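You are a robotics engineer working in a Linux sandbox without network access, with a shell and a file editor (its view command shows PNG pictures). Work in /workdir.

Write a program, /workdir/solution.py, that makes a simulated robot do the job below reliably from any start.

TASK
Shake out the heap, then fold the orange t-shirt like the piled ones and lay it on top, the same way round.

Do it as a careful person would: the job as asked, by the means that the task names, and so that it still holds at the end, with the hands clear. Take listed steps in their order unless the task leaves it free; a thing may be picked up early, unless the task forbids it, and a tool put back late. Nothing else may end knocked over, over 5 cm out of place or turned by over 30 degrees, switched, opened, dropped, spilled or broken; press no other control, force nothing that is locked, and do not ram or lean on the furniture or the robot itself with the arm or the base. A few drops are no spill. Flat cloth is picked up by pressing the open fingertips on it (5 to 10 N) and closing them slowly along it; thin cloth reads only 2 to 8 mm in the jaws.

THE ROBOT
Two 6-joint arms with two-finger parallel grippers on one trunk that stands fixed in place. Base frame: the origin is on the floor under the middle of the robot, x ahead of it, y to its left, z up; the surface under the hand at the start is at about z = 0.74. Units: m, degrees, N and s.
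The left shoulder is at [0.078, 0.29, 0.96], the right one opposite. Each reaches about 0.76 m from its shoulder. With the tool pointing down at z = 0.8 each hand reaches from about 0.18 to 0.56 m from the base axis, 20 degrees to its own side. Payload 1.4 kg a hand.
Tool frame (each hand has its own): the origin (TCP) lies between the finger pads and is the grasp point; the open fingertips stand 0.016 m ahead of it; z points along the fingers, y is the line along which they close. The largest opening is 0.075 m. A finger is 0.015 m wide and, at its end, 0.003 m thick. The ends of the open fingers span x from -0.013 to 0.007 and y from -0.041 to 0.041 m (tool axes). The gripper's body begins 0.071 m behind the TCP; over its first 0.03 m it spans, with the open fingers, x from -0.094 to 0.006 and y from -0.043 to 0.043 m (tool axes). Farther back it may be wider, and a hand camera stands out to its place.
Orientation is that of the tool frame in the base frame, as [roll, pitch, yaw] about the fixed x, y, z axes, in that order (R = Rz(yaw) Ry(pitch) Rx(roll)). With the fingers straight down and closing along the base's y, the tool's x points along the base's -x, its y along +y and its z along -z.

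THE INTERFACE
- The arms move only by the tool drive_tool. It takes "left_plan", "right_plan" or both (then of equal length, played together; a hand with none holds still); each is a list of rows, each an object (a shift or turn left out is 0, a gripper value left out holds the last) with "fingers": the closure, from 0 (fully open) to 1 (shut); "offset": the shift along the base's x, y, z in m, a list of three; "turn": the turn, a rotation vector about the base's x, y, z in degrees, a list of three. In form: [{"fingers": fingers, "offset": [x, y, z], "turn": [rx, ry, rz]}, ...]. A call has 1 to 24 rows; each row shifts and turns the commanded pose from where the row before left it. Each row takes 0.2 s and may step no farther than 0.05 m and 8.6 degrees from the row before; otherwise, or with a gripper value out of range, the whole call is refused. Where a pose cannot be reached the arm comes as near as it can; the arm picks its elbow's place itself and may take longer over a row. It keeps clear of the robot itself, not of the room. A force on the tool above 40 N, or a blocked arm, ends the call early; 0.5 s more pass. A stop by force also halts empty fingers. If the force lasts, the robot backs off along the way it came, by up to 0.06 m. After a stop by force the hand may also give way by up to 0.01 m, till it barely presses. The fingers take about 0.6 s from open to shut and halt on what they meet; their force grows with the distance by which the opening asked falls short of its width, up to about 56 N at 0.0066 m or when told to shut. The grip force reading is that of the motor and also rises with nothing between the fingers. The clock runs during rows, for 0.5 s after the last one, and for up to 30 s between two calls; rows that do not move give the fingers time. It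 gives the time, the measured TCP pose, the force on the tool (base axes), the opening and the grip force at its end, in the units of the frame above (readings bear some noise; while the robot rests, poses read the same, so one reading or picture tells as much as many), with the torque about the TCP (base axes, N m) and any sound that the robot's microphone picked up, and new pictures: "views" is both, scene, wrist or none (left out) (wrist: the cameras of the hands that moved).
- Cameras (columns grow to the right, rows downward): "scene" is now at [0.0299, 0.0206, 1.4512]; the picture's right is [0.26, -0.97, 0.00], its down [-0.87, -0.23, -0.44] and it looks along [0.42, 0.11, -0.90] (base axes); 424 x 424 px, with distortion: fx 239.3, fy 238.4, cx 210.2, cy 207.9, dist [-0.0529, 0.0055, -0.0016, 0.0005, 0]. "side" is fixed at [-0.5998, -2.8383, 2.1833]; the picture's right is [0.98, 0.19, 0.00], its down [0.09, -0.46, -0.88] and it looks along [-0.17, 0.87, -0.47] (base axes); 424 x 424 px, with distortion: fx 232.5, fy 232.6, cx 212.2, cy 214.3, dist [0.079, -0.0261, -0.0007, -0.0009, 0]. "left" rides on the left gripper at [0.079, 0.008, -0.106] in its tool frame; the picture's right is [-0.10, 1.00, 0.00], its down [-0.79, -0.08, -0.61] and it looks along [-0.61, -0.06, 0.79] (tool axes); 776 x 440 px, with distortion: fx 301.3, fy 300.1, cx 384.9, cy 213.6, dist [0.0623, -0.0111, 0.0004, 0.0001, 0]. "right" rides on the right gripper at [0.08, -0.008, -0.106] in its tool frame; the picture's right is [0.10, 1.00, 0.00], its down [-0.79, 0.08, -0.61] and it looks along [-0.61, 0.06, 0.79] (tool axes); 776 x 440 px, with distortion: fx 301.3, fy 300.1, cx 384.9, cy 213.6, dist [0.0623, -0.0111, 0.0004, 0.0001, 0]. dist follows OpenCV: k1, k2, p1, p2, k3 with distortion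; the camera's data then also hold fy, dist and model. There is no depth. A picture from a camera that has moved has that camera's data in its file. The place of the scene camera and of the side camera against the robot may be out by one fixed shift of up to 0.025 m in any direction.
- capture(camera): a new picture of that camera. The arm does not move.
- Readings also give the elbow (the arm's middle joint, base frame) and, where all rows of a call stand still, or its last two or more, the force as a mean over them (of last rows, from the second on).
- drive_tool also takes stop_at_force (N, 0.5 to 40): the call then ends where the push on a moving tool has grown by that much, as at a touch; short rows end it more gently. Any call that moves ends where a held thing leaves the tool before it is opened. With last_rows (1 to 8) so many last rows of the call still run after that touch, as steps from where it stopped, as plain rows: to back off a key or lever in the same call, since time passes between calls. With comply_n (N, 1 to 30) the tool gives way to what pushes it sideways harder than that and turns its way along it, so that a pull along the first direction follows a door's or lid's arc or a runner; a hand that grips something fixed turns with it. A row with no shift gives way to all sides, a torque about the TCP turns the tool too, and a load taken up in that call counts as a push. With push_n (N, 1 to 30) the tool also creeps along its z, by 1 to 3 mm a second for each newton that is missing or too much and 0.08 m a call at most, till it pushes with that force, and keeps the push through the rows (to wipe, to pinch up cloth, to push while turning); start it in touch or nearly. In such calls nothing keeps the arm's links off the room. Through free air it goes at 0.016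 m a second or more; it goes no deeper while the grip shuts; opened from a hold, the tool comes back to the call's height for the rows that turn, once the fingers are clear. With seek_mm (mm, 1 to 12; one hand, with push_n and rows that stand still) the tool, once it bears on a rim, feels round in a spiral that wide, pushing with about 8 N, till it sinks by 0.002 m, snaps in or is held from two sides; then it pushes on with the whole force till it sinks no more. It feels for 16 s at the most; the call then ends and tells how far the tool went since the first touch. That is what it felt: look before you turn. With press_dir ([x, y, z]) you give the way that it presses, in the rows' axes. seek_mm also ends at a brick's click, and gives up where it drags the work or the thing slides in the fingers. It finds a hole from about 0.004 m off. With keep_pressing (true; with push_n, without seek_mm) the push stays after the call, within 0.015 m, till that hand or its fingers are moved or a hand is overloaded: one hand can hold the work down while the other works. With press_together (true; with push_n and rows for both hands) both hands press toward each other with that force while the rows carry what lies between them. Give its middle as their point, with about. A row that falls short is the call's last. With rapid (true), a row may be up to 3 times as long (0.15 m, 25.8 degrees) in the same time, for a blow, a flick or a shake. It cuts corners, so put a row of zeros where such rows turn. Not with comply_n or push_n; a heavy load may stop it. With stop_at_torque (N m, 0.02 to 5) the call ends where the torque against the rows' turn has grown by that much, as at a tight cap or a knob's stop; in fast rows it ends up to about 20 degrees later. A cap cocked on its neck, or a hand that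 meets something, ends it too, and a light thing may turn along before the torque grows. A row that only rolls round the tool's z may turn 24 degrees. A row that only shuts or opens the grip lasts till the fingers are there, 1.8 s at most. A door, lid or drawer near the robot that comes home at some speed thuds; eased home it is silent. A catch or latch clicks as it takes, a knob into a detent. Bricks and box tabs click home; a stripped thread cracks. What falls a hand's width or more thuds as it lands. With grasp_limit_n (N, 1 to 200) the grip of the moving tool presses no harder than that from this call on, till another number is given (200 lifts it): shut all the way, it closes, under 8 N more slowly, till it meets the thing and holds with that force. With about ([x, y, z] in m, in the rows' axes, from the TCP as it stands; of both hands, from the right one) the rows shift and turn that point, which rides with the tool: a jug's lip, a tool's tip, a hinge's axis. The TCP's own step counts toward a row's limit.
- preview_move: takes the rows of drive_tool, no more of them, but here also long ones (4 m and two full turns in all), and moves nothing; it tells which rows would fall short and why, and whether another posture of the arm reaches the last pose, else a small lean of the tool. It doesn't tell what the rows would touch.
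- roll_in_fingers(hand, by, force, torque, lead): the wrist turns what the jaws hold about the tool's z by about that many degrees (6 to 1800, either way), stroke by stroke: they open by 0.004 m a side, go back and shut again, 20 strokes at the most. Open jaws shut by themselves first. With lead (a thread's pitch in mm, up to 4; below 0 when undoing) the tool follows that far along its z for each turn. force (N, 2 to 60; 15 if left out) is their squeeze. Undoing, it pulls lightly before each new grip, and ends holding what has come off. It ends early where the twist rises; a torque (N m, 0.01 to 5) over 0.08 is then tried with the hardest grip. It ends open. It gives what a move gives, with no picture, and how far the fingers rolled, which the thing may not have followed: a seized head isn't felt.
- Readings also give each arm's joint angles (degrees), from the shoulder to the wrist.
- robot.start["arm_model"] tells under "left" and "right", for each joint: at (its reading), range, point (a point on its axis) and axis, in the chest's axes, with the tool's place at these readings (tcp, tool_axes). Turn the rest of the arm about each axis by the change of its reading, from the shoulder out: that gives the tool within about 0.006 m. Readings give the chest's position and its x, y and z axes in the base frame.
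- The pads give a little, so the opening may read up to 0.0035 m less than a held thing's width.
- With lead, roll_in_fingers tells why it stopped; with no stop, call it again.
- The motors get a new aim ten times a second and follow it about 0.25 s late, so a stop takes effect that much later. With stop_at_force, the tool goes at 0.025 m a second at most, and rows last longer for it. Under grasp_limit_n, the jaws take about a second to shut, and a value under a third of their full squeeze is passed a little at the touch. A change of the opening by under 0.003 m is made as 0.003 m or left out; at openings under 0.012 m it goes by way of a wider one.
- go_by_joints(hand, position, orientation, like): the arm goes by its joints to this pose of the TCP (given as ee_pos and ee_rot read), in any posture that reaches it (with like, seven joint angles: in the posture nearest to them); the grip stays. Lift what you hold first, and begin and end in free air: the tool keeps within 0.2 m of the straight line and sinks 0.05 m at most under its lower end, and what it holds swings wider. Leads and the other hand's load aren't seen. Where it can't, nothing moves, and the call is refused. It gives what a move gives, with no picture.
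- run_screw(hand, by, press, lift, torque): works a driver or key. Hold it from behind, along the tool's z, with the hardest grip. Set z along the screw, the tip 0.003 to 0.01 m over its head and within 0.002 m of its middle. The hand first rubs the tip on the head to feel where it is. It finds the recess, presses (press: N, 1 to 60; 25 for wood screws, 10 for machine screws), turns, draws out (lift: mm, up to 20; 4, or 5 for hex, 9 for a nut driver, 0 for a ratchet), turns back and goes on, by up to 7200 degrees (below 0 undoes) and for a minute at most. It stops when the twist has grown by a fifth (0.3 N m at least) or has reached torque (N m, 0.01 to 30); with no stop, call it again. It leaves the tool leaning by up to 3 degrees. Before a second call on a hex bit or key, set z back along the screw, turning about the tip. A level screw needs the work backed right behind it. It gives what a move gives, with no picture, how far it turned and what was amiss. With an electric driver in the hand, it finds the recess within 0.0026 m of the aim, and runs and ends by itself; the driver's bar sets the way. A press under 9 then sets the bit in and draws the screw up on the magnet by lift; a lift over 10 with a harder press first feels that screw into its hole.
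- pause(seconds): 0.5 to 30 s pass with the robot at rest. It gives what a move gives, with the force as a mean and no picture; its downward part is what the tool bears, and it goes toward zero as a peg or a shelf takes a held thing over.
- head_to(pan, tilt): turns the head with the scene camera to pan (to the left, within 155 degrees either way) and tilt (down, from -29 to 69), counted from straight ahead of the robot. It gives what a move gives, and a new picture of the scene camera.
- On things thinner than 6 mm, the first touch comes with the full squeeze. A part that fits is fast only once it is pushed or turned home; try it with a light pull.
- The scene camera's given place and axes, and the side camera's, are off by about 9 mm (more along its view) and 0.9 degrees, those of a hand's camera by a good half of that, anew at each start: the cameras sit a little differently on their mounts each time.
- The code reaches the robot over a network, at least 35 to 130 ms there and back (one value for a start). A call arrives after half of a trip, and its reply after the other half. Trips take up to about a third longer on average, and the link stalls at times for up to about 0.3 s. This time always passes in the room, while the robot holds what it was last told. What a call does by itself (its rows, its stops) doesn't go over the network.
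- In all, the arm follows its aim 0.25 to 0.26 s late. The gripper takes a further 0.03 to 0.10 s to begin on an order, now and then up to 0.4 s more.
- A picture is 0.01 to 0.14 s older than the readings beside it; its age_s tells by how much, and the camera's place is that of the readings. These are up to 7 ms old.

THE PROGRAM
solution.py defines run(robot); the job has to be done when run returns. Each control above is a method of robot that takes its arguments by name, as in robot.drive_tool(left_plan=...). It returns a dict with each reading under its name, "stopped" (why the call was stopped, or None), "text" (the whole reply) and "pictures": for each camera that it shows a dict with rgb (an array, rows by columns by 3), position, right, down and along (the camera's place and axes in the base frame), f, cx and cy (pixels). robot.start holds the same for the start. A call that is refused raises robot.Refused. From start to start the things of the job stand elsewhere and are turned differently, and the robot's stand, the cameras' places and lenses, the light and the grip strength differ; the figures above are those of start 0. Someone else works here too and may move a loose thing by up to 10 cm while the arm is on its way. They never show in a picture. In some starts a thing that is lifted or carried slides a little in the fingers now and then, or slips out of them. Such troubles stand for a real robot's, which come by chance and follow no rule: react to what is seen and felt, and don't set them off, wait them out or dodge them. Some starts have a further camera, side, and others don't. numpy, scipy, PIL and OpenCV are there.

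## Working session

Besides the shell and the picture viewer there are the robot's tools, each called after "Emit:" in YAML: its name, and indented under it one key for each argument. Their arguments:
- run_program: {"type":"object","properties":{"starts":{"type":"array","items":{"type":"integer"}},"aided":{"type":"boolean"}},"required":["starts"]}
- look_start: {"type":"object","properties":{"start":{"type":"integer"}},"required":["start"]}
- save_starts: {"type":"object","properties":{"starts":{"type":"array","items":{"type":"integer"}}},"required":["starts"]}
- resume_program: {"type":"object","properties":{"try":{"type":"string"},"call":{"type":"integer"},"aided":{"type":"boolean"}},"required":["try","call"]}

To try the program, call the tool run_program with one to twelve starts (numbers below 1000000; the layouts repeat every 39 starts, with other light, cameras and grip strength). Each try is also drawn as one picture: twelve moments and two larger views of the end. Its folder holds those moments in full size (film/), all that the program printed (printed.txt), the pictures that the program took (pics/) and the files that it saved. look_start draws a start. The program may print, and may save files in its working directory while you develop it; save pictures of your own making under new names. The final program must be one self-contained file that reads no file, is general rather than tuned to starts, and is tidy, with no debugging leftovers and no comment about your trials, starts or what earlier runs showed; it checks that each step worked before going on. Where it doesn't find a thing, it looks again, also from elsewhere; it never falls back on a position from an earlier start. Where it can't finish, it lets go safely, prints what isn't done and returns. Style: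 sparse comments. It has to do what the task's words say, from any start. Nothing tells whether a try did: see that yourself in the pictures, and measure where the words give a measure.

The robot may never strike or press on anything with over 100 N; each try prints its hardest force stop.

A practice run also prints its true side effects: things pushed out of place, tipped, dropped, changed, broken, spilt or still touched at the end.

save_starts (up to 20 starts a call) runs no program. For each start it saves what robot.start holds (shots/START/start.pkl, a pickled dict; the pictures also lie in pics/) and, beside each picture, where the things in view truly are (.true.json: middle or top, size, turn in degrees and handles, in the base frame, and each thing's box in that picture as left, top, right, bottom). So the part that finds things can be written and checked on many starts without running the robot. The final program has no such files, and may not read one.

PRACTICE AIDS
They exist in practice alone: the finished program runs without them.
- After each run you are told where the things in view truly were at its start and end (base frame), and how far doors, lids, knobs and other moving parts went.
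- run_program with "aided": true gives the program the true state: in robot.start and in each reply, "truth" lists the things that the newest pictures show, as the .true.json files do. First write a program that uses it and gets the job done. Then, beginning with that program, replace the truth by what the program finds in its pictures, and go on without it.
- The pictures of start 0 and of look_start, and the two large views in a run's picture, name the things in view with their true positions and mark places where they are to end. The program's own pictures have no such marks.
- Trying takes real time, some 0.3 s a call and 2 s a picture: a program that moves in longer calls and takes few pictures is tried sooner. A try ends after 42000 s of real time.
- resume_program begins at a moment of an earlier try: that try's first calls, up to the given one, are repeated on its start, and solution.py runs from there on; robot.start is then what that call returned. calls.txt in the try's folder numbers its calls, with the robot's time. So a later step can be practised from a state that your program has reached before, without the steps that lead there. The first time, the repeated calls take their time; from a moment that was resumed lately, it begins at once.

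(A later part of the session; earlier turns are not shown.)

```bash
cd /workdir; ls dev; wc -l dev/p*.py; cat dev/mk.sh; cat dev/v.py; cat dev/p4_job.py
```

```text
cl.py
col.py
dbg.py
dry.py
dry2.py
e1.py
e10.py
e11.py
e12.py
e13.py
e2.py
e3.py
e4.py
e5.py
e6.py
e7.py
e8.py
e9.py
ev.py
fitc.py
fitc2.py
fitk.py
gp.py
kin.py
lib0.py
lib1.py
lib2.py
ly.py
mk.sh
mont.py
p1_base.py
p2_035.py
p2_arm.py
p2_old.py
p3_035.py
p3_old.py
p3_see.py
p4_023.py
p4_035.py
p4_hang.py
p4_job.py
p4_old.py
pk.sh
probe.py
reach.py
reach2.py
reach3.py
sc.py
seq.py
sm.py
st.py
sv.py
t1.py
tops.py
tpl.py
v.py
vis.py
wfit.py
wp.py
x.py
x_037.py
x_wide.py
    71 dev/p1_base.py
   261 dev/p2_035.py
   259 dev/p2_arm.py
   228 dev/p2_old.py
   247 dev/p3_035.py
   220 dev/p3_old.py
   279 dev/p3_see.py
   168 dev/p4_023.py
   204 dev/p4_035.py
   205 dev/p4_hang.py
   258 dev/p4_job.py
   192 dev/p4_old.py
    18 dev/probe.py
  2610 total
#!/bin/bash
cd /workdir; cat dev/p1_base.py dev/p2_arm.py dev/p3_see.py dev/p4_job.py > solution.py
[ "$1" = final ] || cat dev/dbg.py $@ >> solution.py
python3 -m py_compile solution.py && wc -l solution.py
VARIANTS = [dict(forward=.0), dict(forward=.02), dict(forward=.045)]
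# ---------------------------------------------------------------- the job

FLOOR = TABLE + .002
GAZES = ((-8, 62), (-22, 58), (8, 58))
TRAY_HALF_WIDTH = .115
PINCH, BITE = .036, .024
SCOOP = .05
P = dict(taut=.006, tilt=60, tilt_s=54, depth=.032, clasp=.015, nose=10, roll=45, fold=.084, shoulder=.022, over=.0, turn=135, forward=.0)


def opposed(frame, z, half, pitch):
    """Hands leaning in from the two sides, closing along the shirt; pitch swings the fingers ahead."""
    both = turn([0, 0, frame.angle]) @ turn([0, -pitch, 0])
    return {hand: (frame(0, SIDE[hand] * half, z), both @ facing(-90 * SIDE[hand], 25)) for hand in HANDS}


def flanking(frame, z, half, tilt, pitch=0):
    """Hands tilted in from the two sides, one finger over the other."""
    both = turn([0, 0, frame.angle]) @ turn([0, -pitch, 0])
    return {hand: (frame(0, SIDE[hand] * half, z), both @ facing(0, 0, -SIDE[hand] * tilt)) for hand in HANDS}


def rolled(frame, z, half, tilt, roll):
    """Flanking hands, rolled to turn an end over; the right one is upside down, to have room for that."""
    (left, upright), (right, inverted) = flanking(frame, z, half, tilt).values()
    return {'left': (left, upright @ turn([0, 0, -min(roll, 112)])),
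            'right': (right, turn([0, 0, -24]) @ inverted @ turn([0, 0, roll + 180]))}


def arch(start, end):
    """Poses on a flat arch from one to the other."""
    return [{hand: (tip + (end[hand][0] - tip) * (1 - np.cos(np.pi * share)) / 2
                    + UP * .4 * np.linalg.norm(end[hand][0] - tip) * np.sin(np.pi * share),
                    turn(turn_between(attitude, end[hand][1]) * share) @ attitude)
             for hand, (tip, attitude) in start.items()} for share in np.linspace(0, 1, 7)[1:]]


def reaching(hand, tip, heading):
    """The attitude nearest to that heading in which the hand gets to a place on the table."""
    way = tip[:2] - vec(.06, .3 * SIDE[hand])
    far = np.linalg.norm(way)
    return facing(np.interp(far, (.55, .7), (heading, np.degrees(np.arctan2(way[1], way[0])))),
                  np.interp(far, (.4, .55, .7), (5, 20, 48)))


class Job:
    def __init__(self, robot):
        self.robot, self.arms = robot, Arms(robot)
        self.gaze, self.camera_shift, self.camera_turn = None, np.zeros(3), np.eye(3)
        self.scene = self.shirt = self.pile = self.cameras = None
        self.bias = dict.fromkeys(HANDS, np.zeros(3))

    def view(self, reading):
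        view = View(reading['pictures']['scene'])
        view.position, view.axes = view.position + self.camera_shift, view.axes @ self.camera_turn
        return view

    def see(self, scene):
        self.scene, self.shirt, self.pile = scene, Shirt(scene), find_pile(scene)
        return self.pile is not None and self.shirt.area > .005

    def look(self):
        self.arms.park()
        for gaze in GAZES:
            reading = (self.robot.capture(camera='scene') if gaze == self.gaze
                       else self.robot.head_to(pan=gaze[0], tilt=gaze[1]))
            self.gaze = gaze
            if self.see(self.view(reading)):
                return
        raise Failed('the shirt and the pile are not both in sight')

    def calibrate(self):
        """Sets the head's camera right by what the hands' cameras see from close by."""
        arms, scene, shirt = self.arms, self.scene, self.shirt.spread()
        arms.travel(arrange({'left': (shirt(-.02, 0, .79), facing(shirt.angle, -10)),
                             'right': (self.pile(0, 0, .83), facing(self.pile.angle, -10))}),
                    rest=1, views='wrist')
        self.cameras = {hand: HandCamera(*arms.sight(hand)) for hand in HANDS}
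        views = [(self.cameras[hand].view(*arms.sight(hand)), arms.pose(hand)[0], vec(.004, .004, .004, 3, 3, 3))
                 for hand in HANDS]
        shift = offset_between(scene.cover(ORANGE, TABLE + .005), views[0][0].cover(ORANGE, TABLE + .005))
        rough = scene.moved(np.r_[shift, 0, 0, 0], scene.position)
        self.see(rough)
        cameras, _ = adjust([(rough, rough.position, vec(.02, .02, .02, .7, .7, .7))] + views,
                            [(ORANGE, FLAT_EDGES, self.shirt.spread()), (TEAL, PILE_EDGES, self.pile)],
                            (.025, .02, .012, .008, .006))
        self.camera_shift = cameras[0].position - scene.position
        self.camera_turn = scene.axes.T @ cameras[0].axes
        self.see(cameras[0])
        arms.go(arrange(shifted(arms.aim, UP * .07)))

    def aims(self, wish):
        return arrange(shifted(wish, self.bias), pile=self.pile)

    def carry(self, *wishes, **options):
        self.arms.carry(*map(self.aims, wishes), **options)

    def standing(self, hand):
        """Where the pressing fingertips truly are, going by the cloth's edges in the hand's picture."""
        picture, tip, attitude, opening = self.arms.sight(hand)
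        view = self.cameras[hand].view(picture, tip, attitude, opening)
        true, agreement = self.shirt.align(view, jaws({hand: (tip, attitude)}, -opening)[hand][0])
        rotation = true.axes @ view.axes.T
        return true.position + rotation @ (tip - view.position), rotation @ attitude, agreement

    def set_down(self, poses, opening, force, level):
        """Presses the open fingertips on the table at these places, and returns the poses that it took."""
        arms, places = self.arms, {hand: tip for hand, (tip, _) in poses.items()}
        arms.travel(arrange(shifted(parted(poses, .025), UP * .11), pile=self.pile))
        ways = [shifted(poses, UP * .035)]
        for tries_left in (2, 1, 0):
            arms.go(*ways, openings=[opening])
            if not arms.press(poses, force, views='wrist'):
                raise Failed('the hands could not get down to the shirt')
            better, right = {}, True
            for hand, (aim, attitude) in poses.items():
                tip, true, agreement = self.standing(hand)
                self.bias[hand] = arms.pose(hand)[0] - tip
                miss = (places[hand] - tip)[:2]
                slope = np.cross(UP, true[:, 1]) * np.degrees(true[2, 1]) * level
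                right &= np.linalg.norm(miss) < .005 and np.linalg.norm(slope) < 2
                better[hand] = vec(*aim[:2] + miss, arms.pose(hand)[0][2] - .001), turn(slope) @ attitude
            if right or not tries_left:
                return poses
            poses, ways = better, [shifted(arms.aim, UP * .025), shifted(better, UP * .018)]

    def take(self, wish):
        """Pinches up two edges of the shirt so that the cloth at the wished places stays where it is."""
        poses = arrange(wish, level=True, pile=self.pile)
        middle = GRID[self.shirt.mask].mean(0)
        inward = {hand: attitude[:, 1] * np.sign(attitude[:, 1] @ (middle - tip))
                  for hand, (tip, attitude) in poses.items()}
        self.set_down(shifted(poses, {hand: -inward[hand] * PINCH / 2 for hand in HANDS}), PINCH, 6, True)
        if not self.arms.pinch(PINCH, inward):
            raise Failed('the fingers got no hold of the shirt')
        return poses

    def clasp(self, wish):
        """Takes the two side edges, which lie 0.035 m outside the wished poses."""
        outer = parted(wish, .047)
        fitted = arrange(jaws(shifted(parted(wish, .012), UP * .005), .02), jaws(outer, SCOOP),
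                         jaws(shifted(outer, UP * .03), SCOOP), pile=self.pile)
        poses = self.set_down(jaws({hand: (outer[hand][0], fitted[hand][1]) for hand in HANDS}, SCOOP), SCOOP, 3, False)
        if not self.arms.scoop(poses, SCOOP, P['depth']):
            raise Failed('the fingers got no hold of the folded shirt')

    def berth(self, room):
        """Where the shirt's star can lie with that much room between it and the pile's tray."""
        rim = max(self.pile(x - self.pile.x, TRAY_HALF_WIDTH)[1] for x in (.36, .46))
        return Frame(.455, max(rim + room, room - .14), 5)

    def shake(self, wish):
        high = self.aims(wish)
        low = shifted(high, -UP * .045)
        self.arms.play([high, low] * 3 + [low] * 2, rapid=True)

    def shake_out(self, shirt):
        """Lifts the shirt by its sides near the hem, shakes it and lays it face down, the collar toward the robot."""
        half = HALF_WIDTH - BITE
        inset = max(.035, .295 - min(shirt(HEM, across)[0] for across in (-half, half)))
        grip, place, length = shirt.moved(HEM + inset), self.berth(.225).moved(-COLLAR), COLLAR - HEM - inset
        held = self.take(flanking(grip, FLOOR, half, 0))

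        def holding(frame, height, pitch):
            return flanking(frame, FLOOR + height, half + P['taut'], 15, pitch)

        self.carry(shifted(held, UP * .08 + shirt.axes[0] * .01), holding(grip.moved(.1), .24, 40),
                   holding(place.moved(.02), length + .05, 50), speed=.2)
        self.shake(holding(place.moved(.02), length + .08, 50))
        self.carry(holding(place.moved(-.07), length + .025, 45), speed=.12)
        self.carry(*[holding(place.moved(along), height, pitch) for along, height, pitch in (
            (-.06, length - .015, 45), (.02, length - .08, 40), (length - .17, .15, 35), (length - .07, .07, 30),
            (length + .005, .016, 25))], speed=.15)
        self.arms.let_go()

    def lay_out(self, back):
        """Lifts the face-down shirt by its sleeves' upper seams, shakes it and draws it out flat."""
        spots = {hand: self.shirt.shoulder(back, SIDE[hand], .15, BITE) for hand in HANDS}
        held = self.take({hand: (back(*spot, FLOOR), facing(back.angle - 115 * SIDE[hand], 18))
                          for hand, spot in spots.items()})
        half = np.linalg.norm(spots['left'] - spots['right']) / 2 + P['taut']
        place, length = self.berth(.225).moved(-.06), .285

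        def holding(along, height, pitch):
            return opposed(place.moved(along), FLOOR + height, half, pitch)

        self.carry(shifted(held, UP * .04), holding(.08, .2, 20), holding(.18, length + .06, 35), speed=.2)
        self.shake(holding(.18, length + .09, 35))
        self.carry(holding(length, length + .03, 50), speed=.12)
        ahead = P['forward']
        self.carry(holding(length, length - .005, 50), holding(length - .07, length - .065, 45),
                   holding(.09 + ahead, .115, 30), holding(.055 + ahead, .088, 20), speed=.15)
        self.carry(holding(.06 + ahead * .7, .05, 10), holding(.06, .012, 0), holding(0, .012, 0), speed=.08)
        self.arms.let_go()

    def fold_side(self, back, side, shift):
        """Draws the shirt outward by shift at a hem corner and a sleeve, and lays that side over the back."""
        hem = self.shirt.reach(back, side * .11, 1) - .02
        spots = {'left': vec(hem, self.shirt.edge(back, hem, side) - side * BITE),
                 'right': self.shirt.shoulder(back, side, .195, BITE)}
        headings = {'left': back.angle, 'right': back.angle + (55 if side > 0 else -45)}
        held = self.take({hand: (back(*spot, FLOOR), reaching(hand, back(*spot), headings[hand]))
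                          for hand, spot in spots.items()})
        goal, roll = back.moved(0, side * shift), turn(back.axes[0] * side * P['roll'])
        taut = self.aims({hand: (goal(*spot, FLOOR + .018), held[hand][1]) for hand, spot in spots.items()})
        laid = self.aims({hand: (goal(along, side * 2 * P['fold'] - across, FLOOR + .018), roll @ held[hand][1])
                          for hand, (along, across) in spots.items()})
        self.arms.carry(self.aims(shifted(held, UP * .012)), taut, *map(arrange, arch(taut, laid)), speed=.1)
        self.arms.let_go()
        return goal

    def fold_over(self, strip, length):
        """Carries the shoulders over on to the hem."""
        along = np.mean([self.shirt.reach(strip, across, -1) for across in (-.065, .065)]) + P['shoulder']
        right, left = (self.shirt.edge(strip, along + .005, side) for side in (-1, 1))
        grip, half = strip.moved(along, (left + right) / 2), (left - right) / 2
        self.clasp(rolled(grip, FLOOR, half - .035, P['tilt_s'], 0))
        half += .016 - P['depth']
        start = self.aims(rolled(grip, FLOOR + .02, half, P['tilt_s'], 0))
        laid = self.aims(rolled(strip.moved(-along + P['over']), FLOOR + .025, half, 50, P['turn']))
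        self.arms.carry(start, *map(arrange, arch(start, laid)), speed=.12)
        self.arms.unclasp()
        return strip.moved(length / 2)

    def stack(self, packet, half):
        """Takes the folded shirt by its two side edges and sets it on the pile."""
        arms, along, nose = self.arms, P['clasp'], P['nose']
        grip, place = packet.moved(along), self.pile.moved(along)
        self.clasp(flanking(grip, FLOOR, half - .035, P['tilt']))
        half += .016 - P['depth']
        self.carry(flanking(grip, .8, half, P['tilt'], nose), flanking(grip, .92, half, 50, nose), speed=.1)
        self.carry(*[flanking(grip.toward(place, share), .92, half, 50, nose) for share in (.25, .5, .75, 1)], speed=.15)
        self.carry(flanking(place.moved(.012), .85, half, 50, nose), flanking(place.moved(.008), .825, half, 50, nose * .7),
                   flanking(place, PILE_TOP + .008, half, 50), speed=.05)
        arms.unclasp()

    def do(self):
        self.look()
        self.calibrate()
        self.shake_out(self.shirt.spread())
        self.look()
        self.lay_out(self.shirt.face_down())
        self.look()
        back = self.shirt.face_down()
        back = self.fold_side(back, -1, max(back.y - self.berth(.185).y, 0))
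        self.look()
        back = self.fold_side(self.shirt.refit(back, -1), 1, 0)
        self.look()
        strip, length, half = self.shirt.box(back.angle, TABLE + .015)
        place = self.fold_over(strip, length)
        self.look()
        packet, length, half = self.shirt.box(place.angle, TABLE + .025)
        self.stack(packet, half)
        self.arms.park()


def run(robot):
    Job(robot).do()
```

```bash
cd /workdir; cat dev/p1_base.py dev/p2_arm.py
```

```text
"""Shakes out the orange t-shirt, folds it like the piled ones and lays it on their pile."""
import copy

import cv2
import numpy as np
from scipy.ndimage import binary_fill_holes, distance_transform_edt
from scipy.optimize import least_squares
from scipy.spatial.distance import cdist
from scipy.spatial.transform import Rotation

HANDS = ('left', 'right')
SIDE = {'left': 1, 'right': -1}
UP = np.array([0., 0., 1.])
TABLE = 0.74
PILE_TOP = 0.804
TIP = 0.016


class Failed(Exception):
    """A step did not work."""


def vec(*values):
    return np.array(values, float)


def dot(a, b):
    return (a * b).sum(-1, keepdims=True)


def unit(degrees):
    return vec(np.cos(np.radians(degrees)), np.sin(np.radians(degrees)), 0)


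def turn(degrees):
    return Rotation.from_rotvec(np.array(degrees, float), degrees=True).as_matrix()


def turn_between(start, end):
    return Rotation.from_matrix(end @ start.T).as_rotvec(degrees=True)


def facing(heading, lean=0, tilt=0):
    """Fingers down, closing across the heading; lean swings them ahead, tilt to the left."""
    return turn([0, 0, heading]) @ turn([tilt, 0, 0]) @ turn([0, -lean, 0]) @ np.diag([-1., 1, -1])


class Frame:
    """A place on the table, with its first axis toward the collar and its second to the left."""

    def __init__(self, x, y, angle):
        self.x, self.y, self.angle = x, y, angle
        self.axes = np.array([unit(angle), unit(angle + 90), UP])

    def __call__(self, along, across, z=0.):
        return self.world(vec(along, across, z))

    def world(self, points):
        return vec(self.x, self.y, 0) + points @ self.axes

    def local(self, points):
        return (points - vec(self.x, self.y, 0)) @ self.axes.T

    def moved(self, along=0., across=0., angle=0.):
        return Frame(*self(along, across)[:2], self.angle + angle)

    def toward(self, other, share):
        return Frame(*(a + (b - a) * share for a, b in
                       ((self.x, other.x), (self.y, other.y), (self.angle, other.angle))))


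# ---------------------------------------------------------------- arms

LINKS = (0.264, 0.2522, 0.0739, 0.1825)
KINK = 13.75
JOINT_LOW, JOINT_HIGH = vec(-150, -84, 30, -83, -70, -112), vec(150, 114, 165, 83, 70, 112)
STIFFNESS = vec(80, 78, 80, 15, 12, 12)
RADII = vec(*[.035] * 4, .05, .04, .04, .04, .045, .035, .04, .035, .04, .05, .03, .025)
WRIST, BULKY = slice(8, 11), [-4, -3, -1]
# Balls round a hand (tool axes from the fingertips, and radius), which must clear the trunk's front beam.
HULL = np.array([(-.075, .041, -.078, .027), (-.075, -.041, -.078, .027), (-.008, .016, -.076, .05),
                 (-.008, -.016, -.076, .05), (.097, 0, -.13, .01), (-.012, 0, -.037, .049), (-.042, 0, -.193, .032)])
BEAM_FRONT, BEAM_BOTTOM, BEAM_TOP = .161, .8, .858
LEEWAY = np.array([(lean, tilt, yaw) for lean in range(-40, 41, 5) for tilt in range(-45, 46, 9)
                   for yaw in range(-30, 31, 10)], float)


class Posture:
    """Joints and covering balls of an arm with its fingertips at tip; takes many attitudes at once."""

    def __init__(self, hand, tip, attitude):
        x, z = attitude[..., 0], attitude[..., 2]
        base = vec(.06, .3 * SIDE[hand], .96)
        wrist = tip - LINKS[3] * z - .044 * x
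        out = (wrist - base) * vec(1, 1, 0)
        out /= np.sqrt(dot(out, out))
        across = np.cross(UP, out)
        last = z - across * dot(z, across)
        last /= np.sqrt(dot(last, last))
        normal = np.cross(last, across)
        shoulder, knuckle = base + .02 * out, wrist - LINKS[2] * last
        span = np.sqrt(dot(knuckle - shoulder, knuckle - shoulder))

        def pitch(v):
            return np.arctan2(dot(v, out), v[..., 2:]) % (2 * np.pi)

        bend = (LINKS[0] ** 2 + span ** 2 - LINKS[1] ** 2) / (2 * LINKS[0] * span)
        upper = pitch(knuckle - shoulder) - np.arccos(np.clip(bend, -1, 1))
        elbow = shoulder + LINKS[0] * (out * np.sin(upper) + UP * np.cos(upper))
        fore = pitch(knuckle - elbow)
        self.joints = vec(0, 0, KINK, -KINK, 0, 0) + np.degrees(np.concatenate(
            [np.arctan2(out[..., 1:2], out[..., :1]), upper, fore - upper, pitch(last) - fore,
             np.arcsin(dot(z, across)), np.arctan2(dot(np.cross(x, normal), z), -dot(normal, x))], -1))
        self.slack = (np.minimum(self.joints - JOINT_LOW, JOINT_HIGH - self.joints).min(-1)
                      - 1e3 * np.maximum(span[..., 0] - LINKS[0] - LINKS[1], 0))
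        self.balls = np.stack([
            *(a + (b - a) * t for a, b in ((shoulder, elbow), (elbow, knuckle)) for t in (0, .25, .5, .75)),
            knuckle, wrist + .04 * normal, wrist + .07 * normal, wrist + .035 * z, tip - .13 * z - .044 * x,
            tip - .11 * z - .05 * x, tip - .05 * z, tip - .122 * z + .08 * x], -2)
        hull = np.concatenate([self.balls[..., WRIST, :], tip + HULL[:, :3] @ np.swapaxes(attitude, -1, -2)], -2)
        nearest = np.clip(hull, (-1, -1, BEAM_BOTTOM), (BEAM_FRONT, 1, BEAM_TOP))
        self.clearance = (np.linalg.norm(hull - nearest, axis=-1) - np.r_[RADII[WRIST], HULL[:, 3]]).min(-1)
        self.pivots = [base, shoulder, elbow, knuckle, wrist, wrist]
        self.hinges = [UP, across, across, across, normal, z]


def pose_of(hand, joints):
    out, across = unit(joints[0]), unit(joints[0] + 90)
    upper, fore, last = (out * np.sin(a) + UP * np.cos(a) for a in
                         np.radians(np.cumsum(joints[1:4]) - vec(0, KINK, 0)))
    z = last * np.cos(np.radians(joints[4])) + across * np.sin(np.radians(joints[4]))
    x = turn(z * joints[5]) @ np.cross(across, last)
    wrist = vec(.06, .3 * SIDE[hand], .96) + .02 * out + vec(*LINKS[:3]) @ np.array([upper, fore, last])
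    return wrist + LINKS[3] * z + .044 * x, np.column_stack([x, np.cross(z, x), z])


def pressing(hand, tip, attitude, force):
    """The command under which the soft joints press the fingertips down at tip with that force."""
    arm = Posture(hand, tip, attitude)
    hinges = np.array(arm.hinges)
    levers = np.cross(hinges, tip - np.array(arm.pivots))
    give = levers @ (-force * UP) / STIFFNESS
    return tip + give @ levers, turn(np.degrees(give @ hinges)) @ attitude


def gaps(left, right):
    apart = cdist(left.reshape(-1, 3), right.reshape(-1, 3)).reshape(*left.shape[:2], *right.shape[:2])
    return (apart - RADII[:, None, None] - RADII).min((1, 3))


def attitudes(hand, tips, wish, level, pile):
    """The least costly attitudes near the wished one at all tips: costs, attitudes and balls at each tip."""
    leeway = LEEWAY[LEEWAY[:, 1] == 0] if level else LEEWAY
    options = (turn(np.outer(leeway[:, 2], UP)) @ wish @ turn(np.outer(leeway[:, 0], [0, -1, 0]))
               @ turn(np.outer(leeway[:, 1], [1, 0, 0])))
    cost = leeway ** 2 @ vec(1, 1, 4 if level else 2)
    arms = [Posture(hand, tip, options) for tip in tips]
    for arm in arms:
        bulky = arm.balls[:, BULKY]
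        ground = TABLE + .01
        if pile is not None:
            ground = np.where(np.linalg.norm(pile.local(bulky)[..., :2], axis=-1) < .14, PILE_TOP + .01, ground)
        above = (bulky[..., 2] - RADII[BULKY] - ground).min(1)
        cost = (cost + 1e3 * np.maximum((7 if level else 2) - arm.slack, 0)
                + 1e6 * np.maximum(-np.minimum(above, arm.clearance - .02), 0))
    best = np.argsort(cost)[:200]
    return cost[best], options[best], [arm.balls[best] for arm in arms]


def arrange(wish, *others, level=False, pile=None):
    """Keeps the fingertips where wished and turns the hands so that the arms get there, and to the other poses."""
    options = [attitudes(hand, [poses[hand][0] for poses in (wish, *others)], wish[hand][1], level, pile)
               for hand in wish]
    total = options[0][0]
    if len(wish) == 2:
        apart = np.min(list(map(gaps, options[0][2], options[1][2])), 0)
        total = total[:, None] + options[1][0] + 2e5 * np.maximum(.036 - apart, 0)
    picks = np.unravel_index(total.argmin(), total.shape)
    return {hand: (wish[hand][0], option[1][i]) for hand, option, i in zip(wish, options, picks)}


def shifted(poses, offset):
    return {hand: (tip + (offset[hand] if isinstance(offset, dict) else offset), attitude)
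            for hand, (tip, attitude) in poses.items()}


def parted(poses, distance):
    """The poses with each hand that much farther from the other one."""
    line = poses['left'][0] - poses['right'][0]
    return shifted(poses, {hand: line / np.linalg.norm(line) * distance * SIDE[hand] for hand in HANDS})


def jaws(poses, opening):
    """The poses at which the lower fingertips of tilted jaws, that far open, lie at the given ones."""
    return shifted(poses, {hand: attitude[:, 1] * np.sign(attitude[2, 1]) * opening / 2
                           for hand, (_, attitude) in poses.items()})


class Arms:
    """Moves the hands by poses: {hand: (fingertip position, attitude)}."""

    PARKED = {'left': (vec(.25, .52, .96), facing(0, 10)), 'right': (vec(.2, -.58, .98), facing(-40))}

    def __init__(self, robot):
        self.robot, self.reading = robot, robot.start
        self.aim = {hand: self.pose(hand) for hand in HANDS}

    def pose(self, hand):
        attitude = Rotation.from_euler('xyz', self.reading[hand + '_ee_rot'], degrees=True).as_matrix()
        return np.array(self.reading[hand + '_ee_pos']) + TIP * attitude[:, 2], attitude

    def sight(self, hand):
        return self.reading['pictures'][hand], *self.pose(hand), self.reading[hand + '_finger_gap']

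    def holds(self, hand):
        return .0004 < self.reading[hand + '_finger_gap'] < .02

    def play(self, steps, openings=None, views=None, **options):
        """Runs one row a step and returns how many steps were left undone."""
        for first in range(0, len(steps), 24):
            plans = {hand + '_plan': [] for hand in steps[0]}
            for i, step in enumerate(steps[first:first + 24], first):
                for hand, (tip, attitude) in step.items():
                    tip0, attitude0 = self.aim[hand]
                    row = {'offset': (tip - tip0 - TIP * (attitude - attitude0)[:, 2]).tolist(),
                           'turn': turn_between(attitude0, attitude).tolist()}
                    if openings is not None:
                        row['fingers'] = float(1 - openings[min(i, len(openings) - 1)] / .075)
                    plans[hand + '_plan'].append(row)
                    self.aim[hand] = tip, attitude
            if views and first + 24 >= len(steps):
                options['views'] = views
            self.reading = self.robot.drive_tool(**plans, **options)
            if self.reading['stopped'] or 'short by' in self.reading['text']:
                self.aim.update({hand: self.pose(hand) for hand in steps[0]})
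                return len(steps) - first
        return 0

    def route(self, ways, speed, rate=40):
        keys = [{hand: self.aim[hand] for hand in ways[0]}, *ways]
        turns = [{h: turn_between(a[h][1], b[h][1]) for h in b} for a, b in zip(keys, ways)]
        times = np.cumsum([0] + [
            max(max(np.linalg.norm(b[h][0] - a[h][0]) / speed, np.linalg.norm(t[h]) / rate, 1e-6) for h in b)
            for a, b, t in zip(keys, ways, turns)])
        steps = []
        for now in np.linspace(0, times[-1], int(times[-1] / .2) + 2)[1:]:
            i = min(np.searchsorted(times, now), len(ways)) - 1
            share = (now - times[i]) / (times[i + 1] - times[i])
            steps.append({h: (tip + (ways[i][h][0] - tip) * share, turn(turns[i][h] * share) @ attitude)
                          for h, (tip, attitude) in keys[i].items()})
        return steps

    def go(self, *ways, speed=.2, rest=0, **options):
        steps = self.route(ways, speed)
        return not self.play(steps + steps[-1:] * rest, **options)

    def travel(self, goal, **options):
        """Goes through free air by even turns of the joints."""
        for _ in range(2):
            ends = {h: (Posture(h, *self.aim[h]).joints, Posture(h, *goal[h]).joints) for h in goal}
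            ways = [{h: pose_of(h, a + (b - a) * share) for h, (a, b) in ends.items()}
                    for share in np.linspace(0, 1, 13)[1:-1]]
            if self.go(*ways, goal, speed=.235, **options):
                return
        raise Failed('the hands could not get to their place')

    def park(self, **options):
        self.travel(self.PARKED, **options)

    def carry(self, *ways, speed=.18, **options):
        """Follows the ways with cloth in both hands, and goes on after a mere hitch."""
        for _ in range(3):
            done = self.go(*ways, speed=speed, **options)
            if not all(map(self.holds, HANDS)):
                raise Failed('the shirt slipped out of the fingers')
            if done:
                return
            distance = [sum(np.linalg.norm(way[h][0] - self.aim[h][0]) for h in HANDS) for way in ways]
            ways = ways[min(np.argmin(distance) + 1, len(ways) - 1):]
        if distance[-1] > .04:
            raise Failed('the hands could not carry the shirt on')

    def press(self, poses, force=6, **options):
        """Lowers the fingertips on to what lies under them; the force may be given for each hand."""
        poses = dict(poses)
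        force = force if isinstance(force, dict) else dict.fromkeys(poses, force)
        for _ in range(4):
            if not self.go({hand: pressing(hand, *pose, force[hand]) for hand, pose in poses.items()},
                           speed=.07, rest=2, **options):
                return False
            excess = {hand: self.reading.get(hand + '_mean force', self.reading[hand + '_force'])[2] - force[hand]
                      for hand in poses}
            wrong = [hand for hand in poses if not -1.5 < excess[hand] < 8]
            if not wrong:
                break
            for hand in wrong:
                tip, attitude = poses[hand]
                poses[hand] = vec(*tip[:2], self.pose(hand)[0][2] - (.002 if excess[hand] < 0 else 0)), attitude
        return True

    def pinch(self, opening, inward):
        """Closes the pressing fingertips along the cloth; the finger on the inward side stays where it is."""
        openings = [*np.linspace(opening, .015, 6)[1:], 0, 0]
        self.play([shifted(self.aim, {hand: inward[hand] * (opening - width) / 2 + UP * .0015 * (i % 2)
                                      for hand in HANDS}) for i, width in enumerate(openings)], openings=openings)
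        return all(map(self.holds, HANDS))

    def let_go(self):
        self.play([self.aim], openings=[.03])
        back = shifted(self.aim, {hand: -.035 * attitude[:, 2] for hand, (_, attitude) in self.aim.items()})
        self.go(arrange(back), arrange(shifted(parted(back, .025), UP * .07)), speed=.12)

    def scoop(self, poses, opening, depth):
        """Slides the lower fingertips of tilted jaws from the poses under two opposite edges, and shuts them."""
        start = jaws({hand: (vec(*tip[:2], self.pose(hand)[0][2]), attitude)
                      for hand, (tip, attitude) in poses.items()}, -opening)
        end = parted(start, -depth)
        if not self.go(*(jaws(shifted(lower, -UP * .002), opening) for lower in (start, end)), speed=.04):
            return False
        openings = [*np.linspace(opening, .015, 6)[1:], 0, 0]
        self.play([jaws(end, max(width, .01)) for width in openings], openings=openings)
        return all(map(self.holds, HANDS))

    def unclasp(self):
        lower = jaws(self.aim, -.01)
        self.play([jaws(lower, width) for width in (.02, .03, .03)], openings=[.02, .03])
        out = arrange(shifted(parted(self.aim, .04), UP * .012))
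        self.go(out, speed=.06)
        self.go(arrange(shifted(parted(out, .01), UP * .1)), speed=.15)
```

```bash
cd /workdir; cat dev/p3_see.py
```

```text
# ---------------------------------------------------------------- sight

def outline(corners, z, step=.005):
    """Points along a closed line of (along, across) corners, and the normals on its left."""
    points, normals = [], []
    for a, b in zip(corners, np.roll(corners, -1, 0)):
        length = np.linalg.norm(b - a)
        count = max(1, int(length / step))
        points += [[*(a + (b - a) * (i + .5) / count), z] for i in range(count)]
        normals += [vec(a[1] - b[1], b[0] - a[0], 0) / length] * count
    return np.array(points), np.array(normals)


def joined(*outlines):
    return tuple(np.vstack(parts) for parts in zip(*outlines))


# The shirt's frame has its origin in the star on the chest.
HEM, NECK, COLLAR, HALF_WIDTH = -.219, .125, .141, .135
HALF = [(HEM, .135), (-.015, .135), (-.03, .169), (.045, .216), (.103, .113), (.13, .056), (.141, .047),
        (.129, .025)]
SHIRT = np.array(HALF + [(NECK, 0)] + [(a, -b) for a, b in HALF[::-1]])
STAR = np.array([unit(36 * i)[:2] * (.016 if i % 2 else .04) for i in range(10)])
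FOLDED = np.array([(-.083, .062), (-.072, .068), (-.022, .077), (.048, .079), (.066, .075), (.079, .054),
                   (.089, .048), (.083, .03), (.079, 0), (.081, -.02), (.088, -.037), (.078, -.043),
                   (.075, -.062), (.066, -.073), (.05, -.079), (-.064, -.075), (-.077, -.066),
                   (-.083, -.04), (-.087, 0)])
FLAT_EDGES = joined(outline(SHIRT, TABLE + .004), outline(STAR, TABLE + .007))
PILE_EDGES = outline(FOLDED, PILE_TOP - .01)
# A colour is its strong channel, its weak one and the least log ratio of the two.
ORANGE, TEAL = (0, 2, .48), (1, 0, .37)
CELL = .002
GRID = np.stack(np.meshgrid(np.arange(.05, .81, CELL), np.arange(-.64, .6, CELL), [0.], indexing='ij'),
                -1)[:, :, 0]


class View:
    """A picture with its camera."""

    def __init__(self, picture):
        self.position = np.array(picture['position'], float)
        self.axes = np.array([picture[key] for key in ('right', 'down', 'along')], float).T
        self.focal = vec(picture['f'], picture.get('fy', picture['f']))
        self.centre = vec(picture['cx'], picture['cy'])
        self.lens = picture.get('dist', np.zeros(5))
        self.rgb = cv2.GaussianBlur(picture['rgb'].astype(np.float32), (0, 0), .6) + 3

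    def moved(self, change, pivot):
        view, rotation = copy.copy(self), turn(change[3:])
        view.position = pivot + rotation @ (self.position - pivot) + change[:3]
        view.axes = rotation @ self.axes
        return view

    def project(self, points):
        seen = (points - self.position) @ self.axes
        x, y = np.moveaxis(seen[..., :2] / np.maximum(seen[..., 2:], 1e-3), -1, 0)
        k1, k2, p1, p2 = self.lens[:4]
        r = np.minimum(x * x + y * y, 3)
        gain = 1 + k1 * r + k2 * r * r
        return self.centre + self.focal * np.stack([x * gain + 2 * p1 * x * y + p2 * (r + 2 * x * x),
                                                    y * gain + 2 * p2 * x * y + p1 * (r + 2 * y * y)], -1)

    def sample(self, points):
        pixels = self.project(points).astype(np.float32)
        return cv2.remap(self.rgb, pixels, None, cv2.INTER_LINEAR, borderValue=(np.nan,) * 3)

    def tint(self, colour, points):
        """By how much the colour passes its test at the points, allowing for glare, and its chroma."""
        rgb = self.sample(points)
        strong, weak = rgb[..., colour[0]], rgb[..., colour[1]]
        return np.log(strong / weak) + np.clip(strong / 130 - 1.83, 0, 1) - colour[2], strong - weak

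    def cover(self, colour, z):
        """Over GRID at height z: 1 where the colour shows, -1 where another does, 0 where unseen."""
        return np.nan_to_num(np.sign(self.tint(colour, GRID + UP * z)[0]))

    def edges(self, colour, points, normals, reach):
        """Where the colour ends along each normal: which were found, their pixels, the pixel normals."""
        offsets = np.linspace(-reach, reach, 41)
        level, chroma = self.tint(colour, points[:, None] + normals[:, None] * offsets[:, None])
        width = int(np.clip(.05 / reach, 2, 8))
        crossing = (level[:, :-2 * width] > 0) & (level[:, 2 * width:] < 0)
        drop = np.where(crossing, np.nan_to_num(chroma[:, :-2 * width] - chroma[:, 2 * width:]), 0)
        middle = offsets[width:-width]
        best = middle[(drop * (1 - .5 * np.abs(middle) / reach)).argmax(1)]
        weight = np.maximum(drop, 0) ** 2 * (np.abs(middle - best[:, None]) < .004)
        found = drop.max(1) > 12
        spots = points + normals * ((weight @ middle) / (weight.sum(1) + 1e-9))[:, None]
        pixels = self.project(spots)
        tangent = self.project(spots + np.cross(UP, normals) * 1e-3) - pixels
        return found, pixels[found], (tangent[:, ::-1] * vec(1, -1) / np.sqrt(dot(tangent, tangent)))[found]


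class HandCamera:
    """A hand's camera, set right on its mount by the open fingertips that it shows."""

    def __init__(self, picture, tip, attitude, opening):
        view, ends, seen = View(picture), self.ends(tip, attitude, opening), []
        for column, row in view.project(ends).round().astype(int):
            patch = view.rgb[row - 45:row + 45, column - 35:column + 35]
            behind, finger = np.median(patch[:8].reshape(-1, 3), 0), patch[-8:].reshape(-1, 3)
            finger = finger[np.argsort(finger.sum(1))[:100]].mean(0)
            dark = biggest((patch - (behind + finger) / 2) @ (behind - finger) < 0)
            top = dark.any(1).argmax()
            seen.append([column - 35 + np.nonzero(dark[top:top + 3])[1].mean(), row - 45 + top] if top
                        else [np.nan] * 2)
        self.shift = np.zeros(3)
        if np.isfinite(seen).all():
            fit = least_squares(lambda x: np.r_[(view.project(ends - attitude @ x * .005) - seen).ravel(), x],
                                np.zeros(3))
            if fit.cost < 15:
                self.shift = fit.x * .005

    @staticmethod
    def ends(tip, attitude, opening):
        return tip + np.outer([-1, 1], attitude[:, 1] * (opening / 2 + .0025)) + attitude[:, 0] * .004

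    def view(self, picture, tip, attitude, opening):
        """The picture's view, with the gripper blanked."""
        view = View(picture)
        view.position += attitude @ self.shift
        rows, columns = np.indices(view.rgb.shape[:2])
        for (column, row), outward in zip(view.project(self.ends(tip, attitude, opening)), (-1, 1)):
            down, out = rows - row + 8, (columns - column) * outward
            view.rgb[(down > 120) | (down > 0) & (out > -12 - .15 * down) & (out < 10 + 1.3 * down)] = np.nan
        return view


def biggest(mask):
    count, labels, stats, _ = cv2.connectedComponentsWithStats(mask.astype(np.uint8), connectivity=4)
    return labels == 1 + stats[1:, 4].argmax() if count > 1 else mask


def drawn(corners, frame):
    cells = (frame.world(np.c_[corners, np.zeros(len(corners))]) - GRID[0, 0])[:, 1::-1] / CELL
    mask = np.zeros(GRID.shape[:2], np.uint8)
    return cv2.fillPoly(mask, [np.round(cells * 16).astype(np.int32)], 1, shift=4) > 0


def overlap(a, b):
    return (a & b).sum() / max((a | b).sum(), 1)


def adjust(views, things, reaches=(.02, .012, .008, .006), freedom=(.03, .03, 10)):
    """Fits cameras and things to the edges seen.

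    views: (view, pivot, spread of its six errors); things: (colour, edges, frame).
    """
    def state(x):
        cameras, places = x[:6 * len(views)].reshape(-1, 6), x[6 * len(views):].reshape(-1, 3)
        return ([view.moved(c * spread, pivot) for (view, pivot, spread), c in zip(views, cameras)],
                [frame.moved(*(p * freedom)) for (_, _, frame), p in zip(things, places)])

    def misfit(x):
        cameras, frames = state(x)
        return np.concatenate([x] + [
            dot(cameras[i].project(frames[j].world(things[j][1][0][found])) - pixels, normals)[:, 0]
            * 200 / cameras[i].rgb.shape[1] for i, j, (found, pixels, normals) in matches])

    x = np.zeros(6 * len(views) + 3 * len(things))
    for reach in reaches:
        cameras, frames = state(x)
        matches = [(i, j, camera.edges(colour, frames[j].world(points), normals @ frames[j].axes, reach))
                   for i, camera in enumerate(cameras) for j, (colour, (points, normals), _) in enumerate(things)]
        x = least_squares(misfit, x, loss='soft_l1', xtol=1e-3, max_nfev=12).x
    return state(x)


def locate(view, colour, edges, frame):
    return adjust([(view, view.position, np.zeros(6))], [(colour, edges, frame)])[1][0]


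def best_turn(mask, corners, middle):
    angle = max(range(-180, 180, 4), key=lambda a: overlap(mask, drawn(corners, Frame(*middle[:2], a))))
    return Frame(*middle[:2], angle)


def find_pile(view):
    top = biggest(view.cover(TEAL, PILE_TOP - .01) > 0)
    if not .018 < top.sum() * CELL ** 2 < .032:
        return None
    rough = best_turn(top, FOLDED, GRID[top].mean(0))
    fits = [locate(view, TEAL, PILE_EDGES, rough.moved(angle=angle)) for angle in (0, 90, 180, -90)]
    pile = max(fits, key=lambda frame: overlap(top, drawn(FOLDED, frame)))
    return Frame(pile.x, pile.y, (pile.angle + 180) % 360 - 180)


class Shirt:
    """What a view shows of the shirt on the table."""

    def __init__(self, view):
        self.view = view
        cloth = biggest(view.cover(ORANGE, TABLE + .007) > 0)
        self.mask = binary_fill_holes(cloth)
        self.area = self.mask.sum() * CELL ** 2
        star = biggest(self.mask & ~cloth)
        self.star = GRID[star].mean(0) if .0009 < star.sum() * CELL ** 2 < .003 else None

    def spread(self):
        """Its frame if it lies open with the front up."""
        if self.star is None:
            return None
        frame = locate(self.view, ORANGE, FLAT_EDGES, best_turn(self.mask, SHIRT, self.star))
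        return frame if overlap(self.mask, drawn(SHIRT, frame)) > .75 else None

    def face_down(self):
        """Its frame, with the first axis toward the hem, when the collar is toward the robot."""
        middle, best = GRID[self.mask].mean(0), (0, None)
        for angle in range(140, 231, 3):
            frame = Frame(*middle[:2], angle).moved(.03)
            model = drawn(SHIRT, frame)
            shift = offset_between(model * 1., self.mask * 1.)
            frame = Frame(*(frame(0, 0) + shift)[:2], angle)
            best = max(best, (overlap(self.mask, drawn(SHIRT, frame)), frame), key=lambda fit: fit[0])
        return self.refit(best[1].moved(angle=-180))

    def refit(self, back, folded=0):
        """The frame of the face-down shirt, fitted to its body's edges except on the folded side."""
        points, normals = outline(SHIRT, TABLE + .004)
        keep = (points[:, 0] > -.19) & (np.abs(points[:, 1]) < .136) & (-points[:, 1] * folded < .06)
        return locate(self.view, ORANGE, (points[keep], normals[keep]), back.moved(angle=180)).moved(angle=-180)

    def rim(self):
        """The points and normals of its outline."""
        contour = max(cv2.findContours(self.mask.astype(np.uint8), cv2.RETR_EXTERNAL, cv2.CHAIN_APPROX_NONE)[0], key=len)
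        corners = cv2.approxPolyDP(contour, 1, True)[::-1, 0]
        points, normals = outline(GRID[corners[:, 1], corners[:, 0], :2], TABLE + .004)
        return points + normals * CELL / 2, normals

    def align(self, view, tip):
        """The view of a hand with a fingertip on the table at tip, moved to agree with this one, and how well."""
        drop = UP * (TABLE + .002 - tip[2])
        view, tip = view.moved(np.r_[drop, 0, 0, 0], tip), tip + drop
        near = view.cover(ORANGE, TABLE + .004) * (np.linalg.norm(GRID[..., :2] - tip[:2], axis=-1) < .08)
        shift = -offset_between(self.mask * 2. - 1, near)
        rim = self.rim()
        view = adjust([(view.moved(np.r_[shift, 0, 0, 0], tip), tip + shift, vec(.01, .01, .001, 4, 4, 4))],
                      [(ORANGE, rim, Frame(0, 0, 0))], (.03, .025, .02, .012, .008), 0)[0][0]
        seen = np.isfinite(view.sample(rim[0] + rim[1] * vec(-.006, .006)[:, None, None])).all((0, 2))
        return view, view.edges(ORANGE, *rim, .006)[0][seen].mean() if seen.any() else 0

    def shoulder(self, back, side, widest, inset):
        """A place that far inside the upper seam of a sleeve, as far out as the sleeve allows."""
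        cells = back.local(GRID[self.mask])
        end = np.percentile(side * cells[cells[:, 0] < 0, 1], 99.7)
        across = side * min(widest, end - .022)
        return vec(self.reach(back, across, -1) + .004 + inset * .87, across - side * inset * .5)

    def edge(self, frame, along, side):
        """How far the cloth goes to that side at this place on the first axis."""
        return self.reach(frame.moved(angle=90), -along, side)

    def reach(self, frame, across, sign):
        """How far the cloth goes toward the collar (sign 1) or the hem (sign -1) on that line."""
        cells = frame.local(GRID[self.mask])
        along = cells[np.abs(cells[:, 1] - across) < .008, 0] * sign
        return sign * np.percentile(along, 99.5) if len(along) else 0.

    def box(self, angle, top):
        """The middle of the folded shirt, turned nearly by angle, with its half length and half width."""
        cells = GRID[binary_fill_holes(self.view.cover(ORANGE, top) > 0) & self.mask]
        frame = Frame(*cells.mean(0)[:2], angle)
        for _ in range(3):
            local = frame.local(cells)
            stations = np.linspace(*np.percentile(local[:, 0], [12, 85]), 9)
            sides = np.array([np.percentile(local[np.abs(local[:, 0] - a) < .006, 1], [0, 100]) for a in stations])
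            slope, across = np.polyfit(stations, sides.mean(1), 1)
            ends = np.percentile(local[np.abs(local[:, 1]) < .06, 0], [.3, 99.7])
            frame = frame.moved(ends.mean(), across, np.degrees(slope))
        return frame, np.ptp(ends) / 2, np.diff(sides).mean() / 2


def offset_between(first, second, reach=35):
    """How far the second cover of GRID puts a thing from where the first one does."""
    score = cv2.matchTemplate(first.astype(np.float32), second[reach:-reach, reach:-reach].astype(np.float32),
                              cv2.TM_CCORR)
    shifts = reach - np.stack(np.indices(score.shape), -1).reshape(-1, 2)
    return np.r_[shifts[(score.ravel() - .3 * dot(shifts, shifts)[:, 0]).argmax()] * CELL, 0]
```

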